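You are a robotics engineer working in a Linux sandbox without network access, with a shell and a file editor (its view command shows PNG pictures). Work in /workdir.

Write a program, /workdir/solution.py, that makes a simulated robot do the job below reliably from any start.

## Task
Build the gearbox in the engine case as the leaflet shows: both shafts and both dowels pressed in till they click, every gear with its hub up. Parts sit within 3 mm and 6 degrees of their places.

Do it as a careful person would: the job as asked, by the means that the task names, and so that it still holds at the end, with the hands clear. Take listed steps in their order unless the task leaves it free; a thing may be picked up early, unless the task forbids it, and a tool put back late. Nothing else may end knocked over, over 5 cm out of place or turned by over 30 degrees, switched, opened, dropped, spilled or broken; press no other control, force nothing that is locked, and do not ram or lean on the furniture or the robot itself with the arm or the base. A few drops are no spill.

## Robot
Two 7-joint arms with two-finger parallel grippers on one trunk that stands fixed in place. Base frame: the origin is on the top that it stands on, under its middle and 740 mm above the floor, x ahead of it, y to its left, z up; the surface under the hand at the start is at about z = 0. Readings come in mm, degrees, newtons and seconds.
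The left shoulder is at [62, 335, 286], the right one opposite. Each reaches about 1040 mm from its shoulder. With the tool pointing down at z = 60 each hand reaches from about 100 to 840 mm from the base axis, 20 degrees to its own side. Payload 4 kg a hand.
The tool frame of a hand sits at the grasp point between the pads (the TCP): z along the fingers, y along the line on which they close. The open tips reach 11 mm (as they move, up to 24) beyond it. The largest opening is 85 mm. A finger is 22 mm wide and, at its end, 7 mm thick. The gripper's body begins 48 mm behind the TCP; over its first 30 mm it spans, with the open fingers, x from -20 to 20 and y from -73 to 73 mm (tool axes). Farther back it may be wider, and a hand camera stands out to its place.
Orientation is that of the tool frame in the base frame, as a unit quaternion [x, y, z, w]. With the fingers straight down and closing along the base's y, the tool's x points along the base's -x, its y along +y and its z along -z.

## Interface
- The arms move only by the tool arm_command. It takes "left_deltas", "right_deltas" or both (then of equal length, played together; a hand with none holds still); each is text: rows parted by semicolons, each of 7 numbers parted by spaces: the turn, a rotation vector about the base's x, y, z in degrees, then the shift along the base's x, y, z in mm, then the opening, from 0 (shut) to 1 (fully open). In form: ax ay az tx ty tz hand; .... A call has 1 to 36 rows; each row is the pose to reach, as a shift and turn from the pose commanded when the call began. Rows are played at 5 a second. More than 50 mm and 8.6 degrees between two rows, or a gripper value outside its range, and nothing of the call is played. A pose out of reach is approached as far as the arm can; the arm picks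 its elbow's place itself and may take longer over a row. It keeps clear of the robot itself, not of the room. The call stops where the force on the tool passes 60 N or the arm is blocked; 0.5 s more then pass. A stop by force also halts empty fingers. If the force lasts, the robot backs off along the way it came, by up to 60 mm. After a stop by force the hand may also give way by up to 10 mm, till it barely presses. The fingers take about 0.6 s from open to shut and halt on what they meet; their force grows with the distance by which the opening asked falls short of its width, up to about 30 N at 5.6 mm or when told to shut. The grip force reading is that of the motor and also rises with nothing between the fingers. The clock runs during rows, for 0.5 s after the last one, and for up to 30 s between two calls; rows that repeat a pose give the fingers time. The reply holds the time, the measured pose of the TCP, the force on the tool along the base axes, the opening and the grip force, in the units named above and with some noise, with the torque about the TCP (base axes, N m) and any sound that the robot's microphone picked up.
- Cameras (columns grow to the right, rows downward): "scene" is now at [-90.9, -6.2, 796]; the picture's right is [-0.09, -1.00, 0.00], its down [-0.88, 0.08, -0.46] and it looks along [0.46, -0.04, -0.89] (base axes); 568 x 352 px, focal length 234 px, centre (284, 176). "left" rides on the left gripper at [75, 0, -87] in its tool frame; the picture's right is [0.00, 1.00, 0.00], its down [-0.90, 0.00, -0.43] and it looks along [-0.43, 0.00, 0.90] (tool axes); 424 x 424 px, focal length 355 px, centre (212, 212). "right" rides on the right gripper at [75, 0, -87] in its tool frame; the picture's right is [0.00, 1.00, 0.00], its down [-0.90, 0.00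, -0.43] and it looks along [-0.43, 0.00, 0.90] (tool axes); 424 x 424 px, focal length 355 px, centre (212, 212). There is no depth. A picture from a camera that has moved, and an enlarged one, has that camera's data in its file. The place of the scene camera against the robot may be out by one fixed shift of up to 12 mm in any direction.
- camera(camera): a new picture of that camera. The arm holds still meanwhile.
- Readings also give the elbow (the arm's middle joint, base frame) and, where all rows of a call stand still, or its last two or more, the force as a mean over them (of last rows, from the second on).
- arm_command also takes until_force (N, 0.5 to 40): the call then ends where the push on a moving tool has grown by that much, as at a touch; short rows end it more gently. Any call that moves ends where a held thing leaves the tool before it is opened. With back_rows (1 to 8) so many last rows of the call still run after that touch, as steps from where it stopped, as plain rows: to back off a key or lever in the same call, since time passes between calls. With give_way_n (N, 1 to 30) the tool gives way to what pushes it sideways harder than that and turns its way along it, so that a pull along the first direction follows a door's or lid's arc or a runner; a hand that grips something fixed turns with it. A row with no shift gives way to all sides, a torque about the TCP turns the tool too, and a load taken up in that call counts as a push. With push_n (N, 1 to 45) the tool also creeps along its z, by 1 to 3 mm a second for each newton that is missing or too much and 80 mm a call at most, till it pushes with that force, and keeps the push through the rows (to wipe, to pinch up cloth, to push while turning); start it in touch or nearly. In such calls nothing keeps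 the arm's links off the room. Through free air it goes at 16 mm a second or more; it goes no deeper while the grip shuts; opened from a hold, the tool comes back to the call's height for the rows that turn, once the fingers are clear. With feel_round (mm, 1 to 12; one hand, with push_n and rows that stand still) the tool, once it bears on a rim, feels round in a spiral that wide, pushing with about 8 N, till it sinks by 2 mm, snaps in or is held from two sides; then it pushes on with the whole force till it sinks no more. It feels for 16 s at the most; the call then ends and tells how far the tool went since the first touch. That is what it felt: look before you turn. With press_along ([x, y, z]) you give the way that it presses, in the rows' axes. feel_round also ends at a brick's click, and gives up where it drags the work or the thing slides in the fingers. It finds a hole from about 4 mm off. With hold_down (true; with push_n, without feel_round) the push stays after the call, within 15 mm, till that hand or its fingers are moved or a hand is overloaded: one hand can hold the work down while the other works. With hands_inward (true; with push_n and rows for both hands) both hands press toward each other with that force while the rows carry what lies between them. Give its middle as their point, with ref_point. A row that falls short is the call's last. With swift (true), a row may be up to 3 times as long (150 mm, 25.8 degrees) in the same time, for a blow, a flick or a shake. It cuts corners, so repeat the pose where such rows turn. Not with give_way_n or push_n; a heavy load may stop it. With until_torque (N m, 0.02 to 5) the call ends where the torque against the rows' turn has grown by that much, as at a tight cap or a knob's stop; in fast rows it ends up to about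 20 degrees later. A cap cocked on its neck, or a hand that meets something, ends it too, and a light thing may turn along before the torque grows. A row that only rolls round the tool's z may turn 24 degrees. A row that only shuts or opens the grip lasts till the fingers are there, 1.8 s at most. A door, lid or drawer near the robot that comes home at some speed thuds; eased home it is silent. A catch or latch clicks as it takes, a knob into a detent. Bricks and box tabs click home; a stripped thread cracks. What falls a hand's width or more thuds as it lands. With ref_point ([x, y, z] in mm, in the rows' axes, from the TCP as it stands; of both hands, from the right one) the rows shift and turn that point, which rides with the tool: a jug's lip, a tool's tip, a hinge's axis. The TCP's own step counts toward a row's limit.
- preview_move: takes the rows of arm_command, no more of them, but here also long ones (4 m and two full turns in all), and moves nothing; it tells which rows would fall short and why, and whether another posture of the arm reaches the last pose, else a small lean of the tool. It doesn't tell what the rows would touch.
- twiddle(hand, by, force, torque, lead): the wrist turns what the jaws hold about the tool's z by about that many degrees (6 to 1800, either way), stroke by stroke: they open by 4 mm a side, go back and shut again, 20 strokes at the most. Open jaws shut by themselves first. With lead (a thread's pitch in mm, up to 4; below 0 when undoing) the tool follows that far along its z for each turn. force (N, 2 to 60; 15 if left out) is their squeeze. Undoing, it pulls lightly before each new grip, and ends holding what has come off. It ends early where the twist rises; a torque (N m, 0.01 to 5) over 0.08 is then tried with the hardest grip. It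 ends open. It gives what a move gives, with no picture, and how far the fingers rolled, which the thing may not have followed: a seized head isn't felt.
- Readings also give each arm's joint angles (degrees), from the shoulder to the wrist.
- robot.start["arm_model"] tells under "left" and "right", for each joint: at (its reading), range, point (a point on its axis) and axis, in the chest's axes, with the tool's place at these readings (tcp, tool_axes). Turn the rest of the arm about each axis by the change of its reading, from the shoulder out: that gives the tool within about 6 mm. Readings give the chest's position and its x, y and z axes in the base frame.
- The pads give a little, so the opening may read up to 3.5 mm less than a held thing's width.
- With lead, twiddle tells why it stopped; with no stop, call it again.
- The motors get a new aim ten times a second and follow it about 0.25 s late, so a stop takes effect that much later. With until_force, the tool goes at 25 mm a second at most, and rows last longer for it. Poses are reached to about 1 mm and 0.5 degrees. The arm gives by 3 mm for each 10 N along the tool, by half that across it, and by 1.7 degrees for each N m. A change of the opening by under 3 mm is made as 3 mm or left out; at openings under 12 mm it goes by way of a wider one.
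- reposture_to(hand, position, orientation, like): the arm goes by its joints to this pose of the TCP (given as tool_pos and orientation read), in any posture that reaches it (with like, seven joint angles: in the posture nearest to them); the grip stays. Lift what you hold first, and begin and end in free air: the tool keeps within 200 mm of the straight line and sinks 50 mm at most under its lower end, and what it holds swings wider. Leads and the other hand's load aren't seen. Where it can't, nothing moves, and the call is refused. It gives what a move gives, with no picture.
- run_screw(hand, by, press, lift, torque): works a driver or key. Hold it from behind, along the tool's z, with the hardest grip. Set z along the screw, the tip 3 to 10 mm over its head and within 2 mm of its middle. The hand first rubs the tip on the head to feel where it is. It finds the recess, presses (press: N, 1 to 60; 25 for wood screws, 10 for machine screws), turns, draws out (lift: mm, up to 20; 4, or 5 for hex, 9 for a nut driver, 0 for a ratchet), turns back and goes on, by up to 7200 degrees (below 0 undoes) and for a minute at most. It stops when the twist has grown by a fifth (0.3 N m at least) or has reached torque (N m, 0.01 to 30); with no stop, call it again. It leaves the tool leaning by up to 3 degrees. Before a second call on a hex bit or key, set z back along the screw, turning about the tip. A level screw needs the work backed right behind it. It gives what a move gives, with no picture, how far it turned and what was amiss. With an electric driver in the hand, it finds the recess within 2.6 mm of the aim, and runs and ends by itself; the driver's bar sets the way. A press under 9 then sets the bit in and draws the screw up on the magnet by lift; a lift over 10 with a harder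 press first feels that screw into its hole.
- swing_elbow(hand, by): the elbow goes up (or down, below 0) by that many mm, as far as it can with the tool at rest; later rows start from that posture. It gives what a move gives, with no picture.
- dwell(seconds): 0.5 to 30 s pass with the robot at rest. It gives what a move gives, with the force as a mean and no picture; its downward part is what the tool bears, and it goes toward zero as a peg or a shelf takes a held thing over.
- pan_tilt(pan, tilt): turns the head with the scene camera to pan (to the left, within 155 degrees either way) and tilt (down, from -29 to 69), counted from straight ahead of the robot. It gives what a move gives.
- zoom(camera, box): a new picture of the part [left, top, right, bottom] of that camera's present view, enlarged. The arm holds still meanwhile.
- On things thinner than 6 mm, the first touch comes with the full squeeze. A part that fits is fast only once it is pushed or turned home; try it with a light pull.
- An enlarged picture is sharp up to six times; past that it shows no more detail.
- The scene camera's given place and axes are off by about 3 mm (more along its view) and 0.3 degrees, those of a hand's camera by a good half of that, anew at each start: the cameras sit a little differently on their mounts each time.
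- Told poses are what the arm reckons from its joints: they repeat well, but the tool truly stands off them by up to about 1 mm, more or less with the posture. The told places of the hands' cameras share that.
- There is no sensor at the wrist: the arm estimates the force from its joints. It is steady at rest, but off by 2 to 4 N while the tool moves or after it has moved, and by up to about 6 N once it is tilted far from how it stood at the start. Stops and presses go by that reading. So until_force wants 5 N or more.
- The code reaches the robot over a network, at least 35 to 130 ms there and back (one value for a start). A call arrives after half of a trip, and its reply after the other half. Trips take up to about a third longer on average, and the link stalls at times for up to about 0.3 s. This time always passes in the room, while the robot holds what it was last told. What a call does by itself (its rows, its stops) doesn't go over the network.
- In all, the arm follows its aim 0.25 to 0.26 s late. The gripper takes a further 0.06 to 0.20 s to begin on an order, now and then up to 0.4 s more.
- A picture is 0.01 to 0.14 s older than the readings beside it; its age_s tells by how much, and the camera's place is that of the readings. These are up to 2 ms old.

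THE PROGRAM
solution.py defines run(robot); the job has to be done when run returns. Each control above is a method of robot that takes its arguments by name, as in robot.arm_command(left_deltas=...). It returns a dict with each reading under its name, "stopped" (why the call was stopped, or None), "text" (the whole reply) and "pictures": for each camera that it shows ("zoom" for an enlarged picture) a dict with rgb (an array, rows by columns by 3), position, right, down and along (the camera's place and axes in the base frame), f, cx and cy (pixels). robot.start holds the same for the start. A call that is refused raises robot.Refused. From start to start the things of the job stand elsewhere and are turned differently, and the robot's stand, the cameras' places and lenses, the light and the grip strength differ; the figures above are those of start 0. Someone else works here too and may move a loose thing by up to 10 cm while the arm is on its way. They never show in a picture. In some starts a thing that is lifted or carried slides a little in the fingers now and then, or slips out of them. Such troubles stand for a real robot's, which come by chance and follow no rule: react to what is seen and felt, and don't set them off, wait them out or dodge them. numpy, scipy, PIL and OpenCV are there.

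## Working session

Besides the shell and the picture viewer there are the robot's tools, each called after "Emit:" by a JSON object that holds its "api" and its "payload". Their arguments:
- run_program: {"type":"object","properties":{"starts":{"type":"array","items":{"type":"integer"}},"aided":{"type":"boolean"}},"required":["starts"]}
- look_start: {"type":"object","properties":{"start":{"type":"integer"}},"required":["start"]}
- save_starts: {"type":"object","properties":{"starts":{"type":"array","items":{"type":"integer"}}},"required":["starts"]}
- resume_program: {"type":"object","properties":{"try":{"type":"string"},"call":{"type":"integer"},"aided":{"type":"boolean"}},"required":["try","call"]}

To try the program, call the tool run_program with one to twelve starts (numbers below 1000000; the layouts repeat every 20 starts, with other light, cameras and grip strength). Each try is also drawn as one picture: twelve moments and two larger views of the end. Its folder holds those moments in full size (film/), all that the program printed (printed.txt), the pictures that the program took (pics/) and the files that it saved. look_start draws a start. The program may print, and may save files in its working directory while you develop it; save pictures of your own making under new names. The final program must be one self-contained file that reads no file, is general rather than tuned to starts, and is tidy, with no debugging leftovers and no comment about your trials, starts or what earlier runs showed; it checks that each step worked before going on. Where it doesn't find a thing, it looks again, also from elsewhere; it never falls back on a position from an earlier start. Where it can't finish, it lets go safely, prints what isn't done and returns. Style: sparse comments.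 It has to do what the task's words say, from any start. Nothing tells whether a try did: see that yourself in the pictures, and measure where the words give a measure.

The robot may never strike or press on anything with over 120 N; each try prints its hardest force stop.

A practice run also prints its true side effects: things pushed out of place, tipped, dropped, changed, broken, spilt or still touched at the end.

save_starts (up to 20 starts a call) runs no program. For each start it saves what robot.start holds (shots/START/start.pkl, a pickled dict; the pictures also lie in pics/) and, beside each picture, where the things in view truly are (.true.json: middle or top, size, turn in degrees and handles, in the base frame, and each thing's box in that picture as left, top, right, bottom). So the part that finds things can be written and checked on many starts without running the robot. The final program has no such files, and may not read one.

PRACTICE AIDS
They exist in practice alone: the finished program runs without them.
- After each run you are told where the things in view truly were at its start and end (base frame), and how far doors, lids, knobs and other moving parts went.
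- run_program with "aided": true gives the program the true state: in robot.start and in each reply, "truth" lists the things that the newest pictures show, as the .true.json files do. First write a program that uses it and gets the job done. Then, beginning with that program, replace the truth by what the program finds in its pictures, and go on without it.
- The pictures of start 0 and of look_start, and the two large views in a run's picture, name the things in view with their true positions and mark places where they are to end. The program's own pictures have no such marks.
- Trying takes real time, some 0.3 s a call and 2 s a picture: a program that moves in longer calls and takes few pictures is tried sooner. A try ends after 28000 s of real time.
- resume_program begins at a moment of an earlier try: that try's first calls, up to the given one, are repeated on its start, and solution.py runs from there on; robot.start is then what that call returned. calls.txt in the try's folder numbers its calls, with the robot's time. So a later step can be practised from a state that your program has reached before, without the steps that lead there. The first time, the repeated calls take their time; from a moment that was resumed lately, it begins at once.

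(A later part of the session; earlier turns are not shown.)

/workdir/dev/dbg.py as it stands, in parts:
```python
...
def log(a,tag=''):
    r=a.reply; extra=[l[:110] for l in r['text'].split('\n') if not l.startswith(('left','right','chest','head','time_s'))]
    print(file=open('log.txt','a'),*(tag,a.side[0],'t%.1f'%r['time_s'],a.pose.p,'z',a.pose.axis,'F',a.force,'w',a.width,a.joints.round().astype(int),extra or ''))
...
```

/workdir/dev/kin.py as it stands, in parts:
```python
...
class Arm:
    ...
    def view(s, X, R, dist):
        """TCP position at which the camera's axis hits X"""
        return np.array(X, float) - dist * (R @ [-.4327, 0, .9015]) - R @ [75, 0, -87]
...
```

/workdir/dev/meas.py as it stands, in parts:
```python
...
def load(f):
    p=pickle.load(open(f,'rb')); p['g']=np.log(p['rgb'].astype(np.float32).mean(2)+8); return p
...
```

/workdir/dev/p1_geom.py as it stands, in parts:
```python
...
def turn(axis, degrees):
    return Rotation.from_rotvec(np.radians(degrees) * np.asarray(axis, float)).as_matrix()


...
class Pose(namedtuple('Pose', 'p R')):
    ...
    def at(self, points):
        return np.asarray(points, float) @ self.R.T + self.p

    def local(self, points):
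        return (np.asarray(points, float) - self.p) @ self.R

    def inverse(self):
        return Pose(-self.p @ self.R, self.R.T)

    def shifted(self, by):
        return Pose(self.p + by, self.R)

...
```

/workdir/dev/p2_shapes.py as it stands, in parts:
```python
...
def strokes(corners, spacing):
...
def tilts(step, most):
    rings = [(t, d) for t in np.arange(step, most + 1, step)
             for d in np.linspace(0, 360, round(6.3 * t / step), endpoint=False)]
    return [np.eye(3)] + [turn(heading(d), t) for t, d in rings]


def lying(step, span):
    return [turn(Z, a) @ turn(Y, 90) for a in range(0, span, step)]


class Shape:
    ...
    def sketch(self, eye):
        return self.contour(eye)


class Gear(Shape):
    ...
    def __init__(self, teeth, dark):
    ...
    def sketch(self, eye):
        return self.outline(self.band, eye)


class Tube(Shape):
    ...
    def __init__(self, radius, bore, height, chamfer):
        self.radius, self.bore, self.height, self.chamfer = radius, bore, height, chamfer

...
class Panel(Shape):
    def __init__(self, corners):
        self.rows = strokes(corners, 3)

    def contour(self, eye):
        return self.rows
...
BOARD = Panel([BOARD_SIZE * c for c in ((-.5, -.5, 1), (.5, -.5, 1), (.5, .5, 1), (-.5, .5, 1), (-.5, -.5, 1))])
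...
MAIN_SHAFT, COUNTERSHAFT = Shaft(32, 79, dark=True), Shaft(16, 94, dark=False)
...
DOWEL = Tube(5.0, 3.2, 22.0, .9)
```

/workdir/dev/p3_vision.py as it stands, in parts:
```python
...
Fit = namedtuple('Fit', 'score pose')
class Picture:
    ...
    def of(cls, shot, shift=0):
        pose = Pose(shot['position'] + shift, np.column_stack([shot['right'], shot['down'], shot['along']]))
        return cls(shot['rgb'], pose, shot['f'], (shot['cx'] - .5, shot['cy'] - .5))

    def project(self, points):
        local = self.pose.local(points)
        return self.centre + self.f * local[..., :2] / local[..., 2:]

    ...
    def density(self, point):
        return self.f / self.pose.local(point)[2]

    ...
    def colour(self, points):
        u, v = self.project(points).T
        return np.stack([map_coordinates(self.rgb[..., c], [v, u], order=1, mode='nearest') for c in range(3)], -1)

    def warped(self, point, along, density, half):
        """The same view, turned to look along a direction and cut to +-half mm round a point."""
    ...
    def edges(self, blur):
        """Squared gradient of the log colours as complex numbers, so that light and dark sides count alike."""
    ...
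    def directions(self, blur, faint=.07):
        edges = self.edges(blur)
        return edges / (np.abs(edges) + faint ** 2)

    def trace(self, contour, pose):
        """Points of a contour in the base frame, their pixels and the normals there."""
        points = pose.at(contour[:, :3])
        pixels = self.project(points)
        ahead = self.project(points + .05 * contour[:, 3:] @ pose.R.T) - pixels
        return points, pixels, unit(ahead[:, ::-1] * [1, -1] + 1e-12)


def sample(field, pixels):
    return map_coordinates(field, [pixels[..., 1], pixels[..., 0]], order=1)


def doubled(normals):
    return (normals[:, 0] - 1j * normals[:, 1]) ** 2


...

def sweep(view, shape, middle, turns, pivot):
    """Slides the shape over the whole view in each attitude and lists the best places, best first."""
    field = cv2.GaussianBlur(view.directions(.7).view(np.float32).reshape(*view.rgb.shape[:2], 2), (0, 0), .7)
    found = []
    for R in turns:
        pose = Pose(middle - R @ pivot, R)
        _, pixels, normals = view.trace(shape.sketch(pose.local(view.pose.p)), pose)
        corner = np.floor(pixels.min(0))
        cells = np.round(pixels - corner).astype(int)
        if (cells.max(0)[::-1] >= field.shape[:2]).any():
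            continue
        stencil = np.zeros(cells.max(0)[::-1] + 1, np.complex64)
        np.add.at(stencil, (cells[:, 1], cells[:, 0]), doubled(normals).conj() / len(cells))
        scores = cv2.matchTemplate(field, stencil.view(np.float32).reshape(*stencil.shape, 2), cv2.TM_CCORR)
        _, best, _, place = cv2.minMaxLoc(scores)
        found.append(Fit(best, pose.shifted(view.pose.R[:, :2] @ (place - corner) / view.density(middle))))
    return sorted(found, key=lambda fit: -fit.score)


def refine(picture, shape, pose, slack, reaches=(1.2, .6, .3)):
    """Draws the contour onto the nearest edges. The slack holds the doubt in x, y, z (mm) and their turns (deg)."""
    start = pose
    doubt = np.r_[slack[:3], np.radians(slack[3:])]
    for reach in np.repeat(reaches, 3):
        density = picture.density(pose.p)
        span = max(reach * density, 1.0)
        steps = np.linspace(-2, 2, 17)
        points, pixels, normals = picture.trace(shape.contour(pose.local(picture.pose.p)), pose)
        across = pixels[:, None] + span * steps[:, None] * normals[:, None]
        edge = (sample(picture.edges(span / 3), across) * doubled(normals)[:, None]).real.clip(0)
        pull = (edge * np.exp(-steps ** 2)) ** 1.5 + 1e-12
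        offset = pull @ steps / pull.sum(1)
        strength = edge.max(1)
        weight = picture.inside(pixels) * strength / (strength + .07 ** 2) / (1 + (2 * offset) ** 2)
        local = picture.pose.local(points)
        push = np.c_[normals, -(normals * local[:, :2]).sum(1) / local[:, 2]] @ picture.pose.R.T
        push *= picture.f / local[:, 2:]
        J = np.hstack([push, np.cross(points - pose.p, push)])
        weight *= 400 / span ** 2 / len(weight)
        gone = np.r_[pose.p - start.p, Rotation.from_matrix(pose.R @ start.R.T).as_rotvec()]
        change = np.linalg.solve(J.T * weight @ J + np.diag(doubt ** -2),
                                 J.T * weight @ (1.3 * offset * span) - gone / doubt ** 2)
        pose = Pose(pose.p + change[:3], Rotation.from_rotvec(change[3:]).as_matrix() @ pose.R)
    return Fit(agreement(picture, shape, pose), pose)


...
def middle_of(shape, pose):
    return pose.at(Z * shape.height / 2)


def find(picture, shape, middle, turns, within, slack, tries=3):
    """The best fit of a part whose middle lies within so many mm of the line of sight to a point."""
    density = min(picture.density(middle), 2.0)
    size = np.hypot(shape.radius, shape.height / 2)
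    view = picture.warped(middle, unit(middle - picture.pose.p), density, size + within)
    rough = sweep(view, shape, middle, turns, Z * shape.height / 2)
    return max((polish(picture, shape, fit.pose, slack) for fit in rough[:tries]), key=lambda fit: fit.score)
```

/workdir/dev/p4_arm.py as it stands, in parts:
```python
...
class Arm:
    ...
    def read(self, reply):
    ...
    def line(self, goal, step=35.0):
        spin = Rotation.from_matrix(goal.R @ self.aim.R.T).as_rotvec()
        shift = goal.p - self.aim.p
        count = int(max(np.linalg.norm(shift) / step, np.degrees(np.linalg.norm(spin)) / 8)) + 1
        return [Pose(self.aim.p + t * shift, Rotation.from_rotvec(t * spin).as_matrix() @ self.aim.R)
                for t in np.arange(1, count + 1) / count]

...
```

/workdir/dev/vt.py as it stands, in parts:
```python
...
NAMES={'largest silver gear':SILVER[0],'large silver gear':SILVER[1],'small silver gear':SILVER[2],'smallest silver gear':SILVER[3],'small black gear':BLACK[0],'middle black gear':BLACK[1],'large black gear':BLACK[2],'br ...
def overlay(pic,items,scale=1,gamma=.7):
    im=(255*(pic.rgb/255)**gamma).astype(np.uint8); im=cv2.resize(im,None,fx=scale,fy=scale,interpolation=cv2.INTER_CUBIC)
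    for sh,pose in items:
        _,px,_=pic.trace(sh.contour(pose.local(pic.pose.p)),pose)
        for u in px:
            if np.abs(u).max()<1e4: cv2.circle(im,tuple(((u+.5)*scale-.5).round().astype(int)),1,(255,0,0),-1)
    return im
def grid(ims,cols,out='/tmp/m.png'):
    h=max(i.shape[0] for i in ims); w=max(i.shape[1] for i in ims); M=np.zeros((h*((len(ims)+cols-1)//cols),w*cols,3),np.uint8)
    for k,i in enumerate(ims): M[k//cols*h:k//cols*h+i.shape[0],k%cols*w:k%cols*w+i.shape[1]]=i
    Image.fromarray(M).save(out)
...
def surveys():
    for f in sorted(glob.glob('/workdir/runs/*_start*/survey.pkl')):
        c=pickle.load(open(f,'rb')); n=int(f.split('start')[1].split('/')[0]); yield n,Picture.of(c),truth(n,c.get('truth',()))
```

View /tmp/m.png

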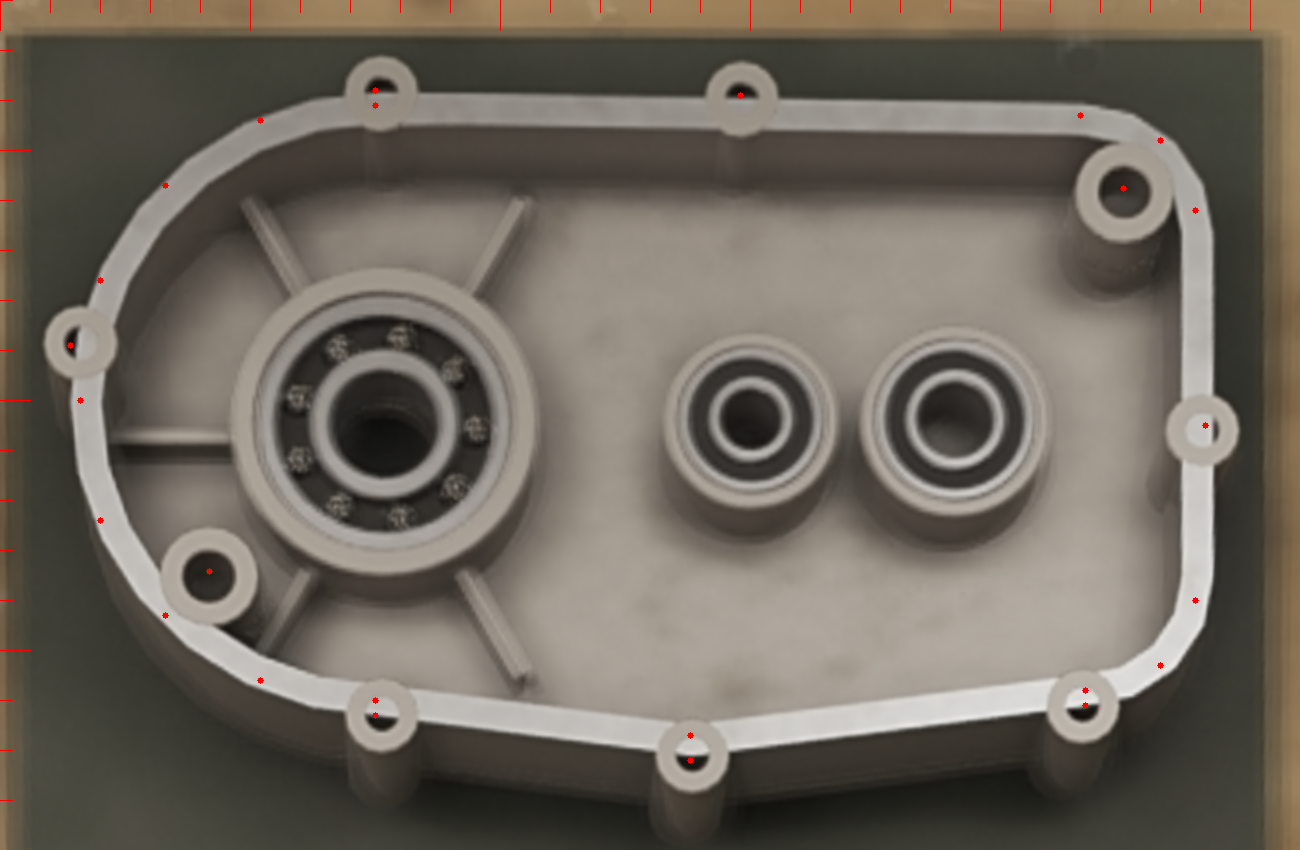

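```bash
cd /workdir; python3 - <<'E'
s=open('dev/p3_vision.py').read()
a=s.index('def sweep('); b=s.index('def refine(')
s=s[:a]+'''def sweep(view, shape, middle, turns, peaks=1, cell=1):
    """Slides the shape over the whole view in each attitude and lists the best places, best first."""
    field = cv2.GaussianBlur(view.directions(.7).view(np.float32).reshape(*view.rgb.shape[:2], 2), (0, 0), .7 * cell)
    field = np.ascontiguousarray(field[::cell, ::cell])
    found = []
    for R in turns:
        pose = Pose(middle - R[:, 2] * shape.height / 2, R)
        _, pixels, normals = view.trace(shape.sketch(pose.local(view.pose.p)), pose)
        corner = np.floor(pixels.min(0))
        cells = np.round((pixels - corner) / cell).astype(int)
        if (cells.max(0)[::-1] >= field.shape[:2]).any():
            continue
        stencil = np.zeros(cells.max(0)[::-1] + 1, np.complex64)
        np.add.at(stencil, (cells[:, 1], cells[:, 0]), doubled(normals).conj() / len(cells))
        scores = cv2.matchTemplate(field, stencil.view(np.float32).reshape(*stencil.shape, 2), cv2.TM_CCORR)
        for _ in range(peaks):
            _, best, _, place = cv2.minMaxLoc(scores)
            shift = (cell * np.array(place) - corner) / view.density(middle)
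            found.append(Fit(best, pose.shifted(view.pose.R[:, :2] @ shift)))
            cv2.circle(scores, place, 20 // cell, -1, -1)
    return sorted(found, key=lambda fit: -fit.score)


def distinct(fits, shape, spacing):
    kept = []
    for fit in fits:
        if all(np.linalg.norm(middle_of(shape, fit.pose) - middle_of(shape, k.pose)) > spacing for k in kept):
            kept.append(fit)
    return kept


'''+s[b:]
s=s.replace("sweep(view, shape, middle, turns, Z * shape.height / 2)","sweep(view, shape, middle, turns)")
open('dev/p3_vision.py','w').write(s)
s=open('dev/p2_shapes.py').read()
s=s.replace('''    def __init__(self, corners):
        self.rows = strokes(corners, 3)
''','''    def __init__(self, corners):
        self.rows = strokes(corners, 3)
        self.height = self.rows[:, 2].max()
''')
open('dev/p2_shapes.py','w').write(s)
E
cat > /tmp/a3.py <<'E'
exec(open('/workdir/dev/vt.py').read())
import sys
for n,pic,T in surveys():
    t0=time.time(); mid=np.array([330,0,6.])
    b=sweep(pic.warped(mid,-Z,.5,(600,300)),BOARD,mid,[turn(Z,a) for a in np.arange(-96,-83,1.)])[0]
    b=refine(pic,BOARD,b.pose,[15,15,15,.3,.3,2],(8,4,2,1))
    tc=[np.array(t['centre']) for t in T if t['name']=='left engine case'][0]
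    off=b.pose.p-[tc[0]+29,tc[1],0]; pic.pose=pic.pose.shifted(-off); mid=b.pose.p-off+14*Z
    v=pic.warped(mid,-Z,1.3,(460,230)); line=[]
    for name,sh in list(NAMES.items())[:9]:
        tr=[np.array(t['centre']) for t in T if t['name']==name]
        turns=lying(10,180) if sh is DOWEL else tilts(13,26)
        c=distinct(sweep(v,sh,mid,turns,6,1 if sh is DOWEL else 2),sh,15)[:8 if sh is DOWEL else 4]
        fits=[find(pic,sh,middle_of(sh,k.pose),lying(8,180) if sh is DOWEL else tilts(9,40),4,[8,8,8,10,10,10],2) for k in c]
        s=''
        for k,f in zip(c,fits):
            d=min([np.linalg.norm((middle_of(sh,f.pose)-t)[:2]) for t in tr]+[999])
            s+=' %s%.0f/%.0f'%('*' if d<10 else '',100*k.score,100*f.score)+('(%.0f)'%d if 3<d<10 else '')
        line.append(name[:14]+'(%d)'%len(tr)+s)
    print(n,'%.0fs'%(time.time()-t0),' | '.join(line))
E
python3 /tmp/a3.py
```

```text
20 10s largest silver(1) *39/81(5) 36/26 34/32 33/21 | large silver g(1) *46/77(10) 37/30 36/40 28/31 | small silver g(1) 38/47 37/65 36/41 36/30 | smallest silve(1) *46/78(7) 34/40 33/31 32/49 | small black ge(1) 39/47 37/49 35/33 *34/69(9) | middle black g(1) 44/58 *38/73(10) 35/40 31/32 | large black ge(1) 38/54 36/41 35/41 34/30 | bronze bush(1) *77/93(6) 76/85 73/82 64/81 | hollow dowel(2) 60/64 54/64 54/61 52/58 50/32 49/56 49/62 47/50
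21 10s largest silver(1) *47/80(4) 35/32 34/23 34/24 | large silver g(1) 42/75 38/38 36/30 35/47 | small silver g(1) 45/77 37/55 35/30 35/41 | smallest silve(1) *46/81(8) 45/41 36/32 30/33 | small black ge(1) 37/42 37/41 *35/74(6) 33/48 | middle black g(1) 46/60 40/36 36/32 *32/75(9) | large black ge(1) 46/60 *44/72(7) 37/37 34/29 | bronze bush(1) *81/93(6) 76/80 74/82 67/83 | hollow dowel(2) *59/68 57/66 *50/67(6) 49/50 49/67 49/55 48/51 47/54
22 10s largest silver(1) *42/79 36/27 35/23 33/25 | large silver g(1) 35/41 34/29 *32/70(9) 31/38 | small silver g(1) 39/50 37/67 34/33 33/32 | smallest silve(1) 45/44 *41/78 35/53 34/36 | small black ge(1) 39/42 36/49 *34/62(8) 32/31 | middle black g(1) 41/36 40/60 *37/73(9) 33/34 | large black ge(1) *47/72(8) 40/57 32/35 32/30 | bronze bush(1) 81/89 77/88 69/90 66/87 | hollow dowel(2) *62/66(5) 58/59 57/57 56/66 54/63 51/56 51/61 51/69
23 10s largest silver(1) *43/83 36/27 35/24 33/25 | large silver g(1) 39/42 35/41 33/27 30/66 | small silver g(1) *48/79(8) 33/38 32/27 30/28 | smallest silve(1) *41/83 37/33 32/45 30/43 | small black ge(1) *41/74(6) 35/51 32/38 29/37 | middle black g(1) 41/63 36/33 30/35 29/35 | large black ge(1) 46/61 34/30 33/47 30/28 | bronze bush(1) 81/90 79/91 *69/87 66/83 | hollow dowel(2) 59/72 57/43 54/72 52/53 52/60 51/42 50/28 50/45
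24 10s largest silver(1) *44/81(7) 39/28 37/34 35/24 | large silver g(1) 44/74 39/31 38/41 36/43 | small silver g(1) 45/74 38/32 34/45 33/37 | smallest silve(1) *41/79(5) 36/36 34/31 32/29 | small black ge(1) 39/49 39/47 *35/68(7) 31/35 | middle black g(1) 44/60 *36/75(7) 33/36 32/26 | large black ge(1) 44/59 38/32 *33/67(5) 32/36 | bronze bush(1) *81/94(5) 75/87 75/88 67/89 | hollow dowel(2) 57/67 56/62 52/56 51/61 51/49 *50/56 50/34 49/64
25 11s largest silver(1) *44/85(3) 36/26 34/25 34/23 | large silver g(1) 43/74 38/37 35/30 32/32 | small silver g(1) 42/69 35/33 34/30 32/44 | smallest silve(1) *44/81(4) 37/33 34/37 29/39 | small black ge(1) *42/75(6) 40/54 29/33 29/44 | middle black g(1) 45/61 34/31 32/33 31/36 | large black ge(1) 41/59 34/48 33/38 33/30 | bronze bush(1) *76/90 74/87 74/86 70/89 | hollow dowel(2) 55/71 54/66 51/57 50/62 47/58 47/44 47/34 46/59
26 11s largest silver(1) *45/80(9) 36/21 35/22 30/24 | large silver g(1) 35/39 33/41 32/28 27/19 | small silver g(1) 47/77 34/54 31/34 29/28 | smallest silve(1) *45/81(5) 43/46 36/54 36/34 | small black ge(1) 40/51 39/46 32/35 32/30 | middle black g(1) 48/61 *42/73(8) 38/41 32/36 | large black ge(1) 45/59 *40/71(5) 32/39 32/47 | bronze bush(1) 77/77 77/83 *73/89(5) 68/84 | hollow dowel(2) 59/55 54/60 51/62 51/52 49/59 48/51 48/44 47/52
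27 12s largest silver(1) *38/83 37/27 35/35 35/24 | large silver g(1) *43/76(7) 36/44 33/30 31/38 | small silver g(1) 38/67 37/44 32/28 32/42 | smallest silve(1) *43/80(4) 37/32 33/38 29/32 | small black ge(1) 36/42 33/37 *32/60(6) 32/42 | middle black g(1) 45/62 37/30 34/40 30/31 | large black ge(1) 37/57 33/30 33/41 33/50 | bronze bush(1) 82/91 80/91 65/83 64/81 | hollow dowel(2) 57/62 56/71 53/55 52/57 52/46 50/51 48/50 47/44
28 11s largest silver(1) *45/83 38/28 35/25 35/28 | large silver g(1) *40/74(9) 38/38 35/29 32/33 | small silver g(1) 39/65 37/39 33/31 32/31 | smallest silve(1) *44/81(5) 37/33 34/49 33/50 | small black ge(1) 38/37 38/51 *32/63(7) 32/44 | middle black g(1) 43/63 *38/69(9) 37/32 31/33 | large black ge(1) 39/48 39/58 37/68 33/37 | bronze bush(1) 78/88 *76/90(9) 75/91 68/82 | hollow dowel(2) *61/62 59/67 56/58 *54/74 53/31 51/40 50/51 49/37
29 11s largest silver(1) *41/82(5) 38/33 34/21 32/20 | large silver g(1) 44/74 38/37 31/32 29/24 | small silver g(1) 38/44 36/42 35/44 34/63 | smallest silve(1) 41/45 38/83 34/32 32/53 | small black ge(1) 39/55 *38/75(8) 35/51 33/45 | middle black g(1) 38/61 36/40 *35/74(8) 33/40 | large black ge(1) *41/61(6) 37/51 36/55 33/38 | bronze bush(1) 73/83 72/85 66/87 65/84 | hollow dowel(2) 58/71 *52/39(10) 50/60 50/33 49/54 49/41 49/52 47/51
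30 11s largest silver(1) 40/29 36/35 *35/54(5) 34/22 | large silver g(1) 44/69 40/31 34/38 32/36 | small silver g(1) 47/74 39/56 36/32 34/41 | smallest silve(1) *47/81(4) 45/48 35/54 33/40 | small black ge(1) 43/52 *39/74(5) 37/52 36/36 | middle black g(1) 46/63 *41/66(9) 41/44 33/40 | large black ge(1) *45/74(7) 43/59 35/33 34/49 | bronze bush(1) *77/88(7) 75/87 74/87 67/86 | hollow dowel(2) 55/60 53/61 51/30 50/64 50/41 50/57 49/59 49/59
```

```bash
cd /workdir; cat > /tmp/a4.py <<'E'
exec(open('/workdir/dev/vt.py').read())
ims=[];ims2=[]
for n,pic,T in surveys():
    t0=time.time(); mid=np.array([330,0,6.])
    b=sweep(pic.warped(mid,-Z,.5,(600,300)),BOARD,mid,[turn(Z,a) for a in np.arange(-96,-83,1.)])[0]
    b=refine(pic,BOARD,b.pose,[15,15,15,.3,.3,2],(8,4,2,1))
    tc=[np.array(t['centre']) for t in T if t['name']=='left engine case'][0]
    off=b.pose.p-[tc[0]+29,tc[1],0]; pic.pose=pic.pose.shifted(-off); mid=b.pose.p-off+14*Z
    for t in T:
        if t['name']=='hollow dowel':
            v=pic.warped(np.array(t['centre']),-Z,3,36); ims.append(v.rgb.astype(np.uint8))
    v=pic.warped(mid,-Z,1,(460,230)); rgb=v.rgb.astype(np.uint8)
    d=np.log(rgb+12.)-np.log(cv2.medianBlur(rgb,35)+12.)
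    if n in(20,25,26,29):
        s=np.hypot(np.linalg.norm(d-d.mean(2,keepdims=True),axis=2)*3,d.mean(2).clip(0)); s=cv2.GaussianBlur(s,(0,0),3)
        ims2.append(cv2.resize(cv2.cvtColor((s*300).clip(0,255).astype(np.uint8),cv2.COLOR_GRAY2RGB),None,fx=.8,fy=.8))
grid(ims,7); grid(ims2,2,'/tmp/m2.png'); print(len(ims))
E
python3 /tmp/a4.py
```

```text
22
```

View /tmp/m.png

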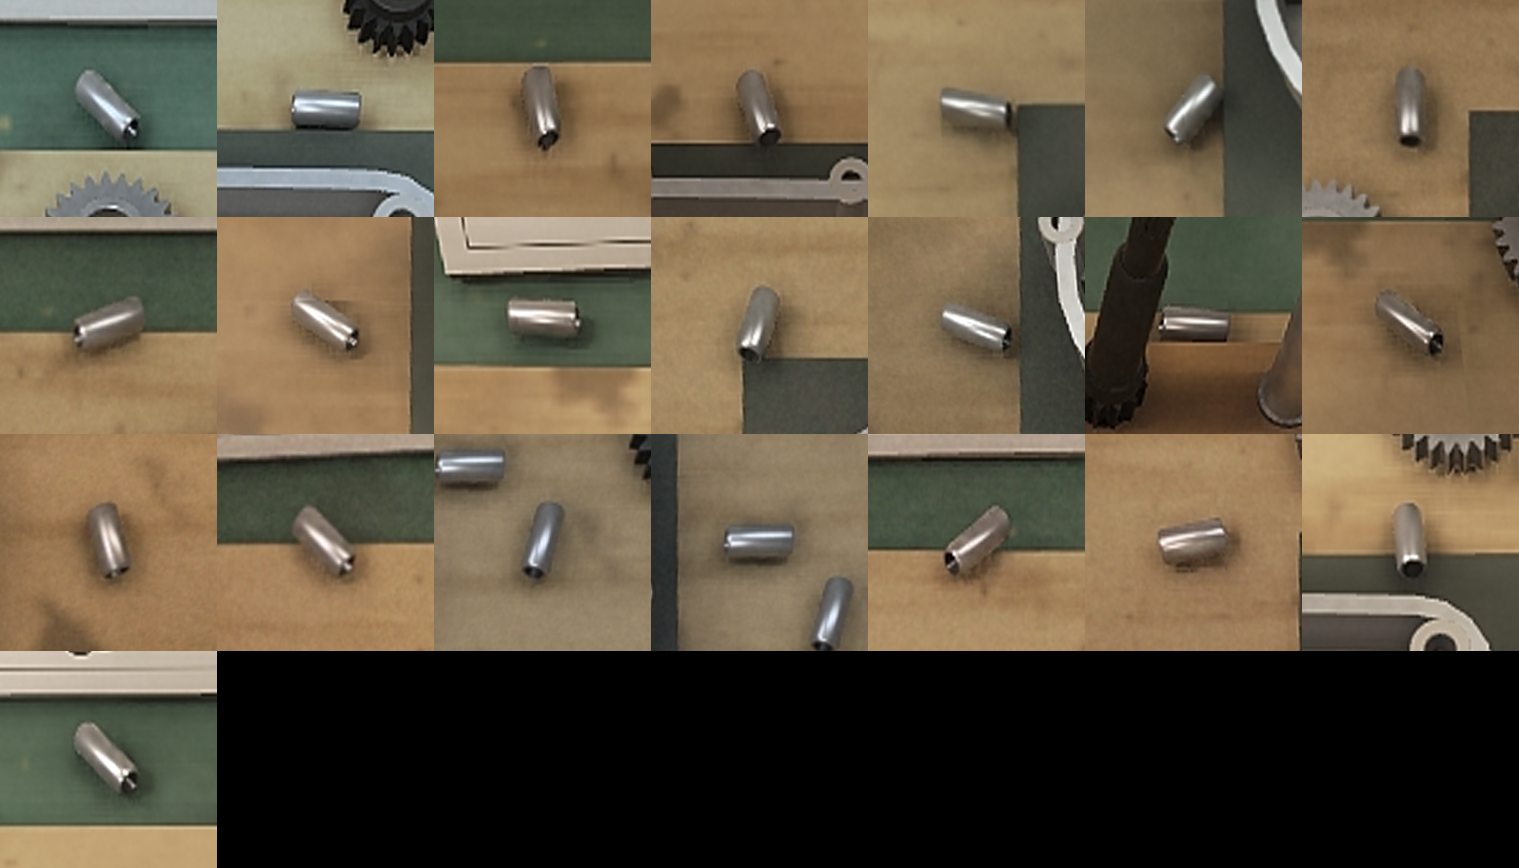

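View /tmp/m2.png

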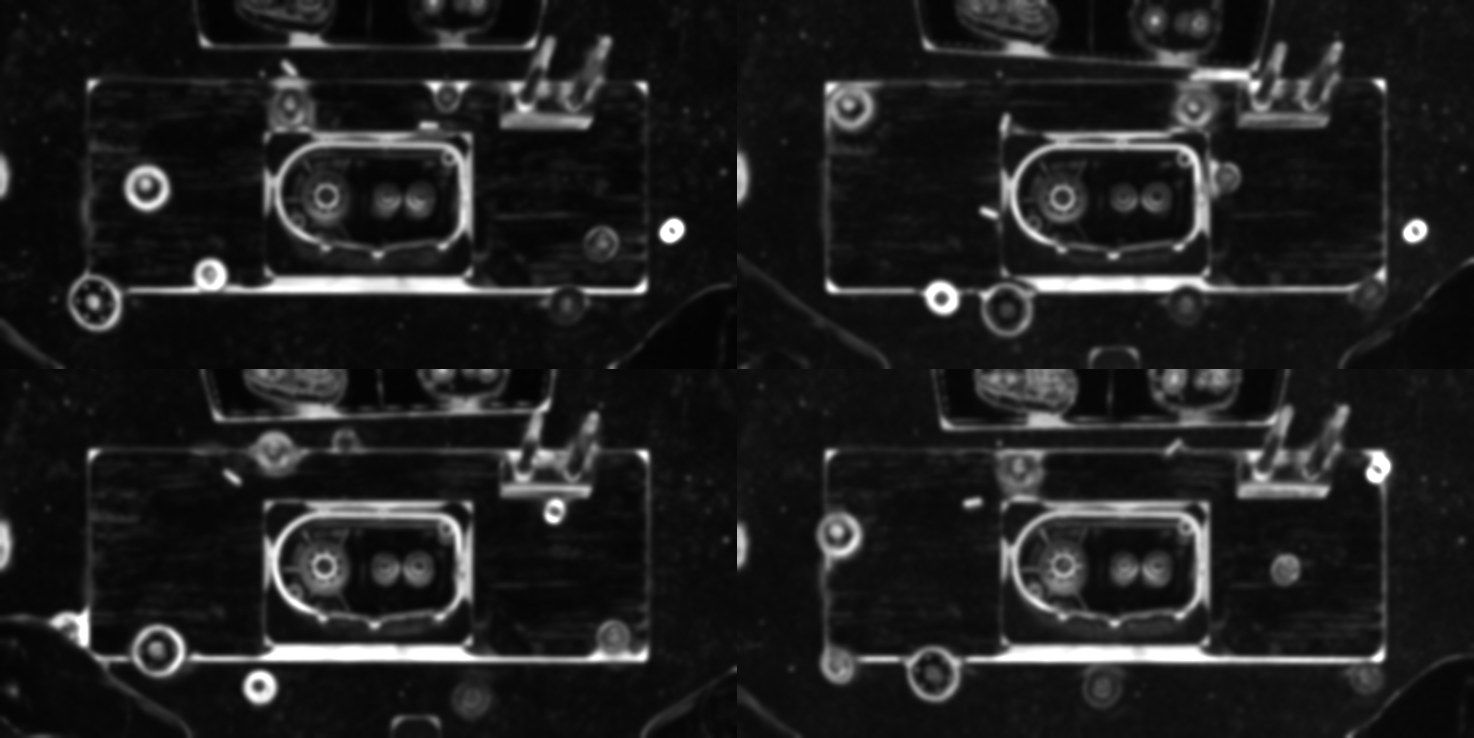

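```bash
cd /workdir; cat > /tmp/a5.py <<'E'
exec(open('/workdir/dev/vt.py').read())
ims=[]
for f,sh,c in (('005_start0/main_all',MAIN_SHAFT,[440,-230,71]),('005_start0/counter_all',COUNTERSHAFT,[440,-290,71]),('006_start0/main_held',MAIN_SHAFT,None),('006_start0/counter_held',COUNTERSHAFT,None)):
    d=pickle.load(open('/workdir/runs/'+f+'.pkl','rb')); pic=Picture.of(d)
    if c is None:
        tool=pic.pose@Pose(np.array([75.0, 0, -87]), np.array([[0, 1, 0], [-.9015, 0, -.4327], [-.4327, 0, .9015]]).T).inverse(); c=tool.p-13*Z
    pose=Pose(np.array(c,float)-55*Z,np.eye(3)); fit=refine(pic,sh,pose,[4,4,4,2,2,2],(3,2,1,.6,.3))
    print(f,pic.rgb.shape,'%.2f'%fit.score,fit.pose.p-pose.p,fit.pose.axis,pic.pose.p-pose.p)
    ims.append(overlay(pic,[(sh,fit.pose)],1.7,.55))
grid(ims,2)
E
python3 /tmp/a5.py
```

```text
005_start0/main_all (424, 424, 3) 0.87 [-0.18 -1.51  1.24] [ 0.01 -0.    1.  ] [150.2 -30.1 305.6]
005_start0/counter_all (424, 424, 3) 0.84 [ 0.93 -0.85  3.65] [0.01 0.   1.  ] [150.1  29.9 306. ]
006_start0/main_held (424, 424, 3) 0.63 [-0.84 -6.64 -0.32] [-0.01  0.09  1.  ] [ -0.34 -74.34 155.55]
006_start0/counter_held (424, 424, 3) 0.53 [-1.75 -1.29  3.28] [ 0.01 -0.03  1.  ] [  0.59 -74.55 155.38]
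```

View /tmp/m.png

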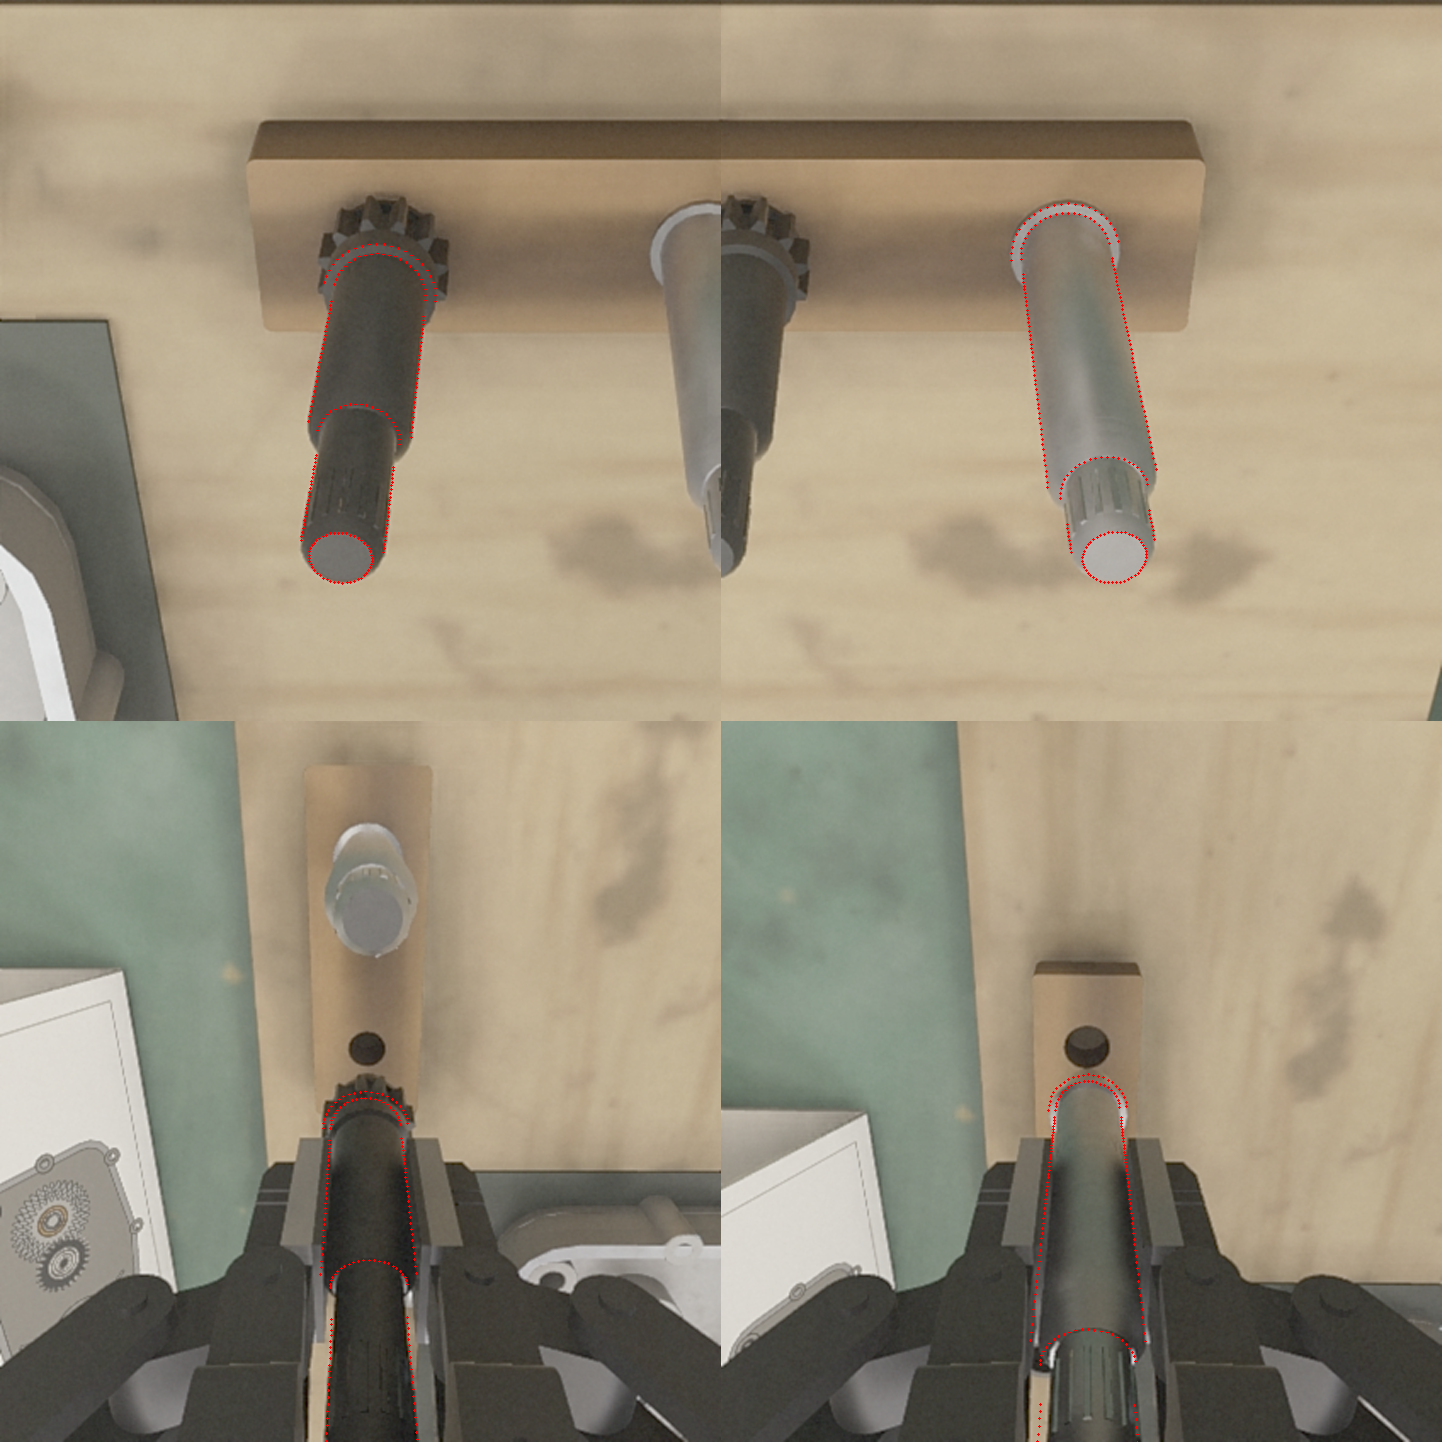

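```bash
cd /workdir
cat > /tmp/a6.py <<'E'
exec(open('/workdir/dev/vt.py').read())
ims=[]
for n in (0,3,7):
    s=pickle.load(open('/workdir/shots/%d/start.pkl'%n,'rb'))
    for side in ('left',):
        pic=Picture.of(s['pictures'][side]); tool=Pose(np.array(s[side+'_tool_pos']),Rotation.from_quat(s[side+'_orientation']).as_matrix())
        pic.pose=tool.inverse()@pic.pose; print(pic.pose.p,s[side+'_width'])
        im=cv2.resize((255*(pic.rgb/255)**.6).astype(np.uint8),None,fx=3.5,fy=3.5,interpolation=cv2.INTER_CUBIC)
        for sg in(-1,1):
            for x in(-11,11):
                for y in(42.5,49.5):
                    for z in(10.6,-27): cv2.circle(im,tuple(((pic.project([x,y*sg,z])+.5)*3.5).astype(int)),2,(255,0,0),-1)
        ims.append(im[750:1200])
grid(ims,1)
E
python3 /tmp/a6.py
```

```text
[ 74.73  -0.57 -86.15] 85.3
[ 74.8   0.5 -86.1] 85.2
[ 75.4    0.45 -86.4 ] 85.2
```

View /tmp/m.png

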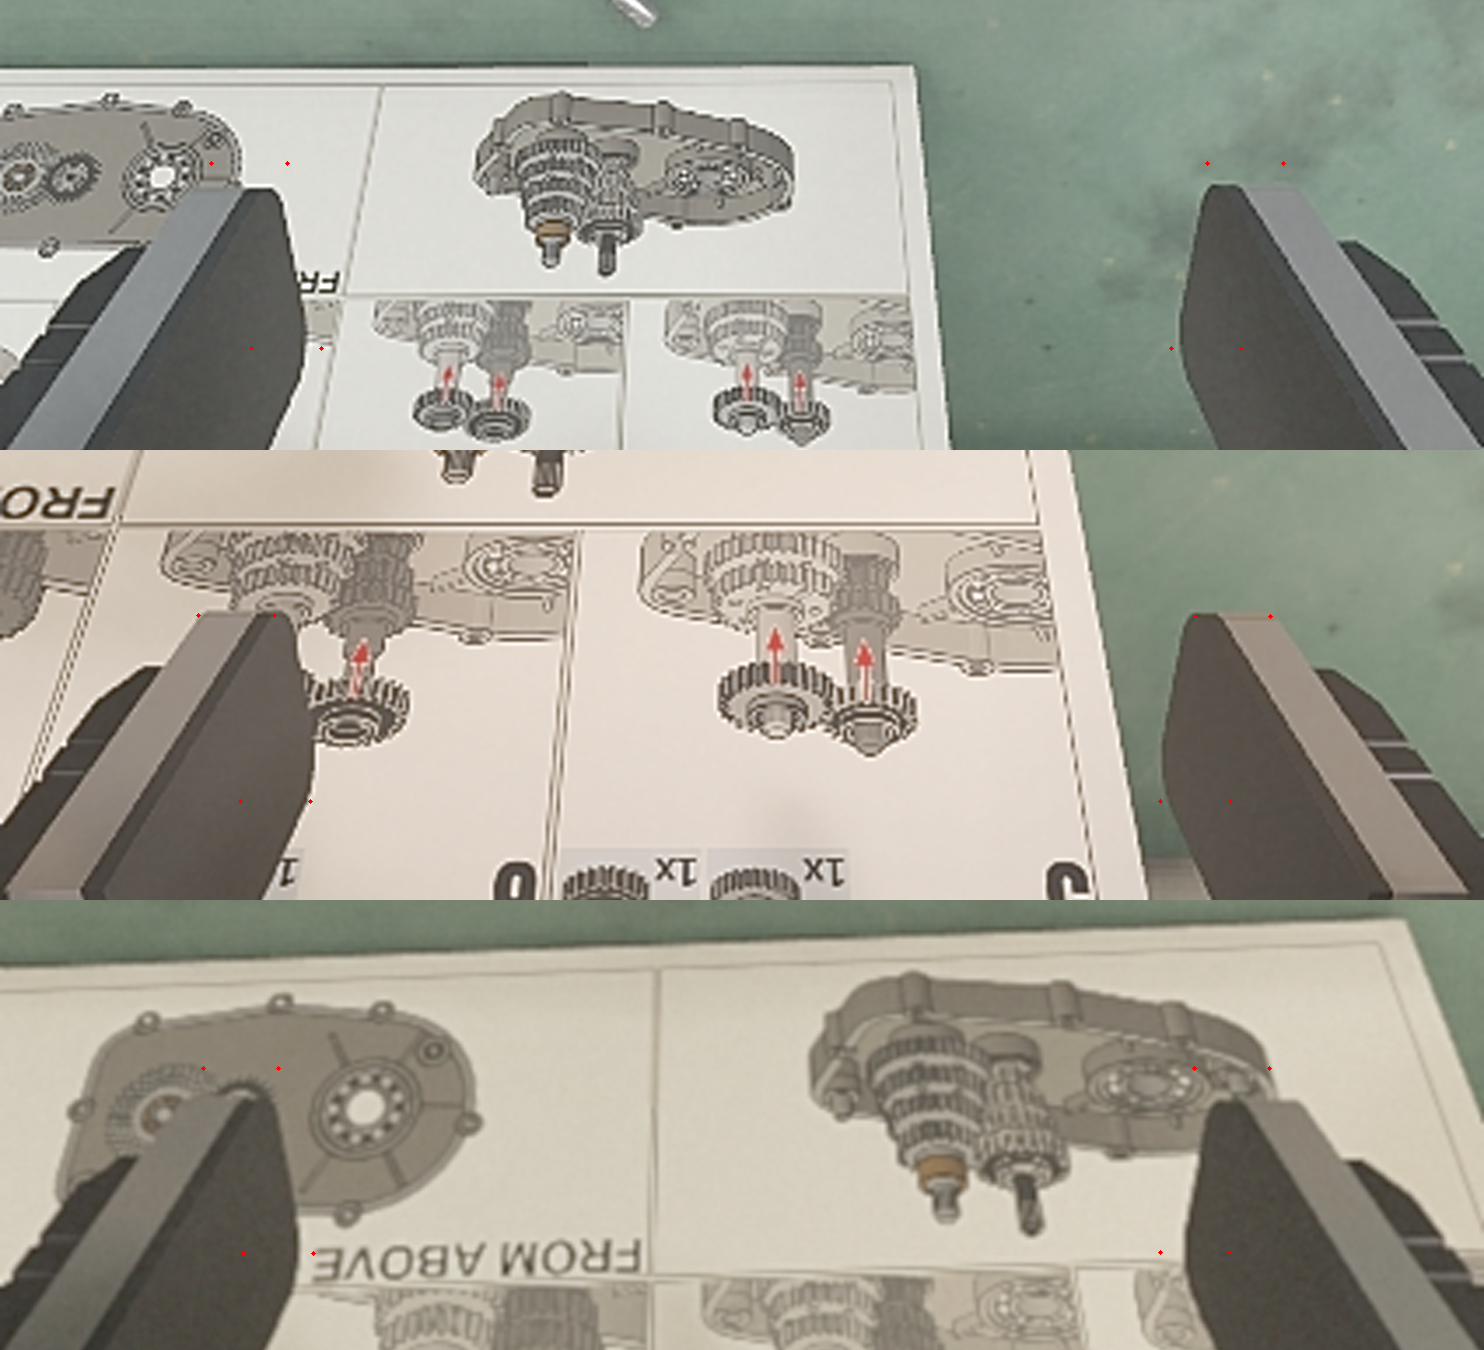

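```bash
cd /workdir; cat > /tmp/a6.py <<'E'
exec(open('/workdir/dev/vt.py').read())
pics=[]
for n in range(20):
    s=pickle.load(open('/workdir/shots/%d/start.pkl'%n,'rb'))
    for side in ('left','right'):
        pic=Picture.of(s['pictures'][side]); tool=Pose(np.array(s[side+'_tool_pos']),Rotation.from_quat(s[side+'_orientation']).as_matrix())
        pic.pose=tool.inverse()@pic.pose; pics.append(pic)
class Pads(Shape):
    height=0
    def __init__(s,q):
        yo,ym,yi,zt,zb,ze,xc=q
        r=[strokes(c,.6) for c in ([(11,ym,zb+1),(11,ym,zt-.5)],[(11,yo,zb+1),(11,yo,zt-.5)],[(11,ym+.5,zt),(11,yo-.5,zt)],[(11,ym+.5,zb),(11,yo-.5,zb)],[(-xc,yi,ze),(xc,yi,ze)])]
        r=np.vstack(r); s.rows=np.vstack([r,r*[1,-1,1,1,-1,1]])
    def contour(s,eye): return s.rows
q=np.array([49.5,44.5,42.6,8.5,-27,10.6,5]); I=Pose(np.zeros(3),np.eye(3))
sh=Pads(q); poses=[]
for p in pics:
    r=sweep(p.warped(I.p,p.pose.axis,2,(75,40)),sh,I.p,[np.eye(3)])[0]; poses.append(refine(p,sh,r.pose,[3,3,3,.1,.1,.2],(1.2,.8,.5)).pose)
for it in range(5):
    for k in range(6):
        ds=np.arange(-1,1.01,.1)*(2 if it==0 else .6); sc=[]
        for d in ds:
            q2=q.copy(); q2[k]+=d; s2=Pads(q2); tot=0
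            for p,o in zip(pics,poses):
                _,px,nm=p.trace(s2.rows,o); e=(sample(p.edges(.7),px)*doubled(nm)).real.clip(0); tot+=np.sqrt(e).sum()/len(e)
            sc.append(tot)
        q[k]+=ds[np.argmax(sc)]
    sh=Pads(q); fits=[refine(p,sh,Pose(o.p,np.eye(3)),[3,3,3,.1,.1,.2],(.8,.5,.3)) for p,o in zip(pics,poses)]; poses=[f.pose for f in fits]
    P=np.array([o.p for o in poses]); print(q,P.mean(0),P.std(0),np.mean([f.score for f in fits]))
print(np.array([f.score for f in fits])); print(P.T)
ims=[]
for plane in (0,1):
    a,b=np.meshgrid(np.arange(-35,20,.08),np.arange(-16,16,.08))
    pts=np.stack([0*a+11,b+45,a],-1) if plane==0 else np.stack([b,0*a+42.6,a],-1)
    im=np.mean([p.colour(o.at(pts.reshape(-1,3)*[1,sg,1])) for p,o in zip(pics,poses) for sg in(1,-1)],0).reshape(*a.shape,3)
    im=(255*(im/255)**.6).astype(np.uint8).copy()
    for r in sh.rows[:len(sh.rows)//2:2]:
        if (plane==0)==(r[0]==11): cv2.circle(im,(int((r[2]+35)/.08),int(((r[1]-45 if plane==0 else r[0])+16)/.08)),1,(255,0,0),-1)
    ims.append(im)
grid(ims,2)
E
python3 /tmp/a6.py
```

```text
[ 49.5  44.5  42.6   7.7 -26.4  10.4   5. ] [-0.68 -0.27  0.82] [1.48 1.26 2.01] 0.9134650877040666
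[ 49.62  44.44  42.6    7.64 -26.4   10.4    5.  ] [-0.7  -0.27  0.85] [1.48 1.26 2.02] 0.9078838840983572
[ 49.62  44.44  42.6    7.64 -26.4   10.34   5.  ] [-0.7  -0.27  0.87] [1.48 1.26 2.01] 0.9080741662326706
[ 49.62  44.44  42.6    7.64 -26.46  10.34   5.  ] [-0.7  -0.27  0.9 ] [1.48 1.26 2.02] 0.9080459203293557
[ 49.62  44.44  42.6    7.58 -26.46  10.28   5.  ] [-0.7  -0.27  0.93] [1.48 1.26 2.01] 0.9080742358429887
[0.87 0.94 0.86 0.92 0.91 0.9  0.89 0.94 0.86 0.94 0.89 0.9  0.93 0.89 0.88 0.95 0.95 0.96 0.95 0.88 0.9  0.91 0.89 0.89 0.87 0.91 0.88 0.91 0.88 0.93 0.87 0.93 0.95 0.91 0.9  0.92 0.92 0.91 0.89
 0.93]
[[ 0.1  -2.78  0.98 -3.12  0.01 -1.83  0.18 -0.56  1.14 -2.26  1.93 -0.94 -3.23 -0.94  0.5   2.85 -3.18  0.64 -1.44 -0.77 -2.54 -1.46  1.21 -1.29 -0.72 -1.82 -0.72 -0.9  -1.65 -2.28 -1.51 -1.73
  -0.09 -0.15  1.07 -0.59  2.08 -1.46 -1.75  0.82]
 [-0.4   1.25 -0.58  1.28 -2.08 -1.13  0.29  0.1  -1.05  0.44  1.47  0.52  0.63 -0.74  0.51  0.53 -1.28  0.47  0.57  1.93  0.17  0.12  0.06 -3.4  -1.64  2.07 -2.06 -0.33  1.24 -1.01  0.21 -1.98
  -1.43 -0.86 -1.46  0.21 -2.4  -0.83 -1.6   1.49]
 [-0.94  2.1   5.38 -0.28  4.11 -1.8   3.37  2.08 -1.67  0.22 -1.76  1.77  1.11  1.01 -2.71 -0.15  3.07  0.62  2.71 -1.67  2.07  3.59 -2.5  -1.15  0.43  0.41  3.14 -1.58  2.59  3.49  2.78 -0.89
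   1.11  3.47  2.48 -0.8   1.44  0.79 -0.46  0.14]]
```

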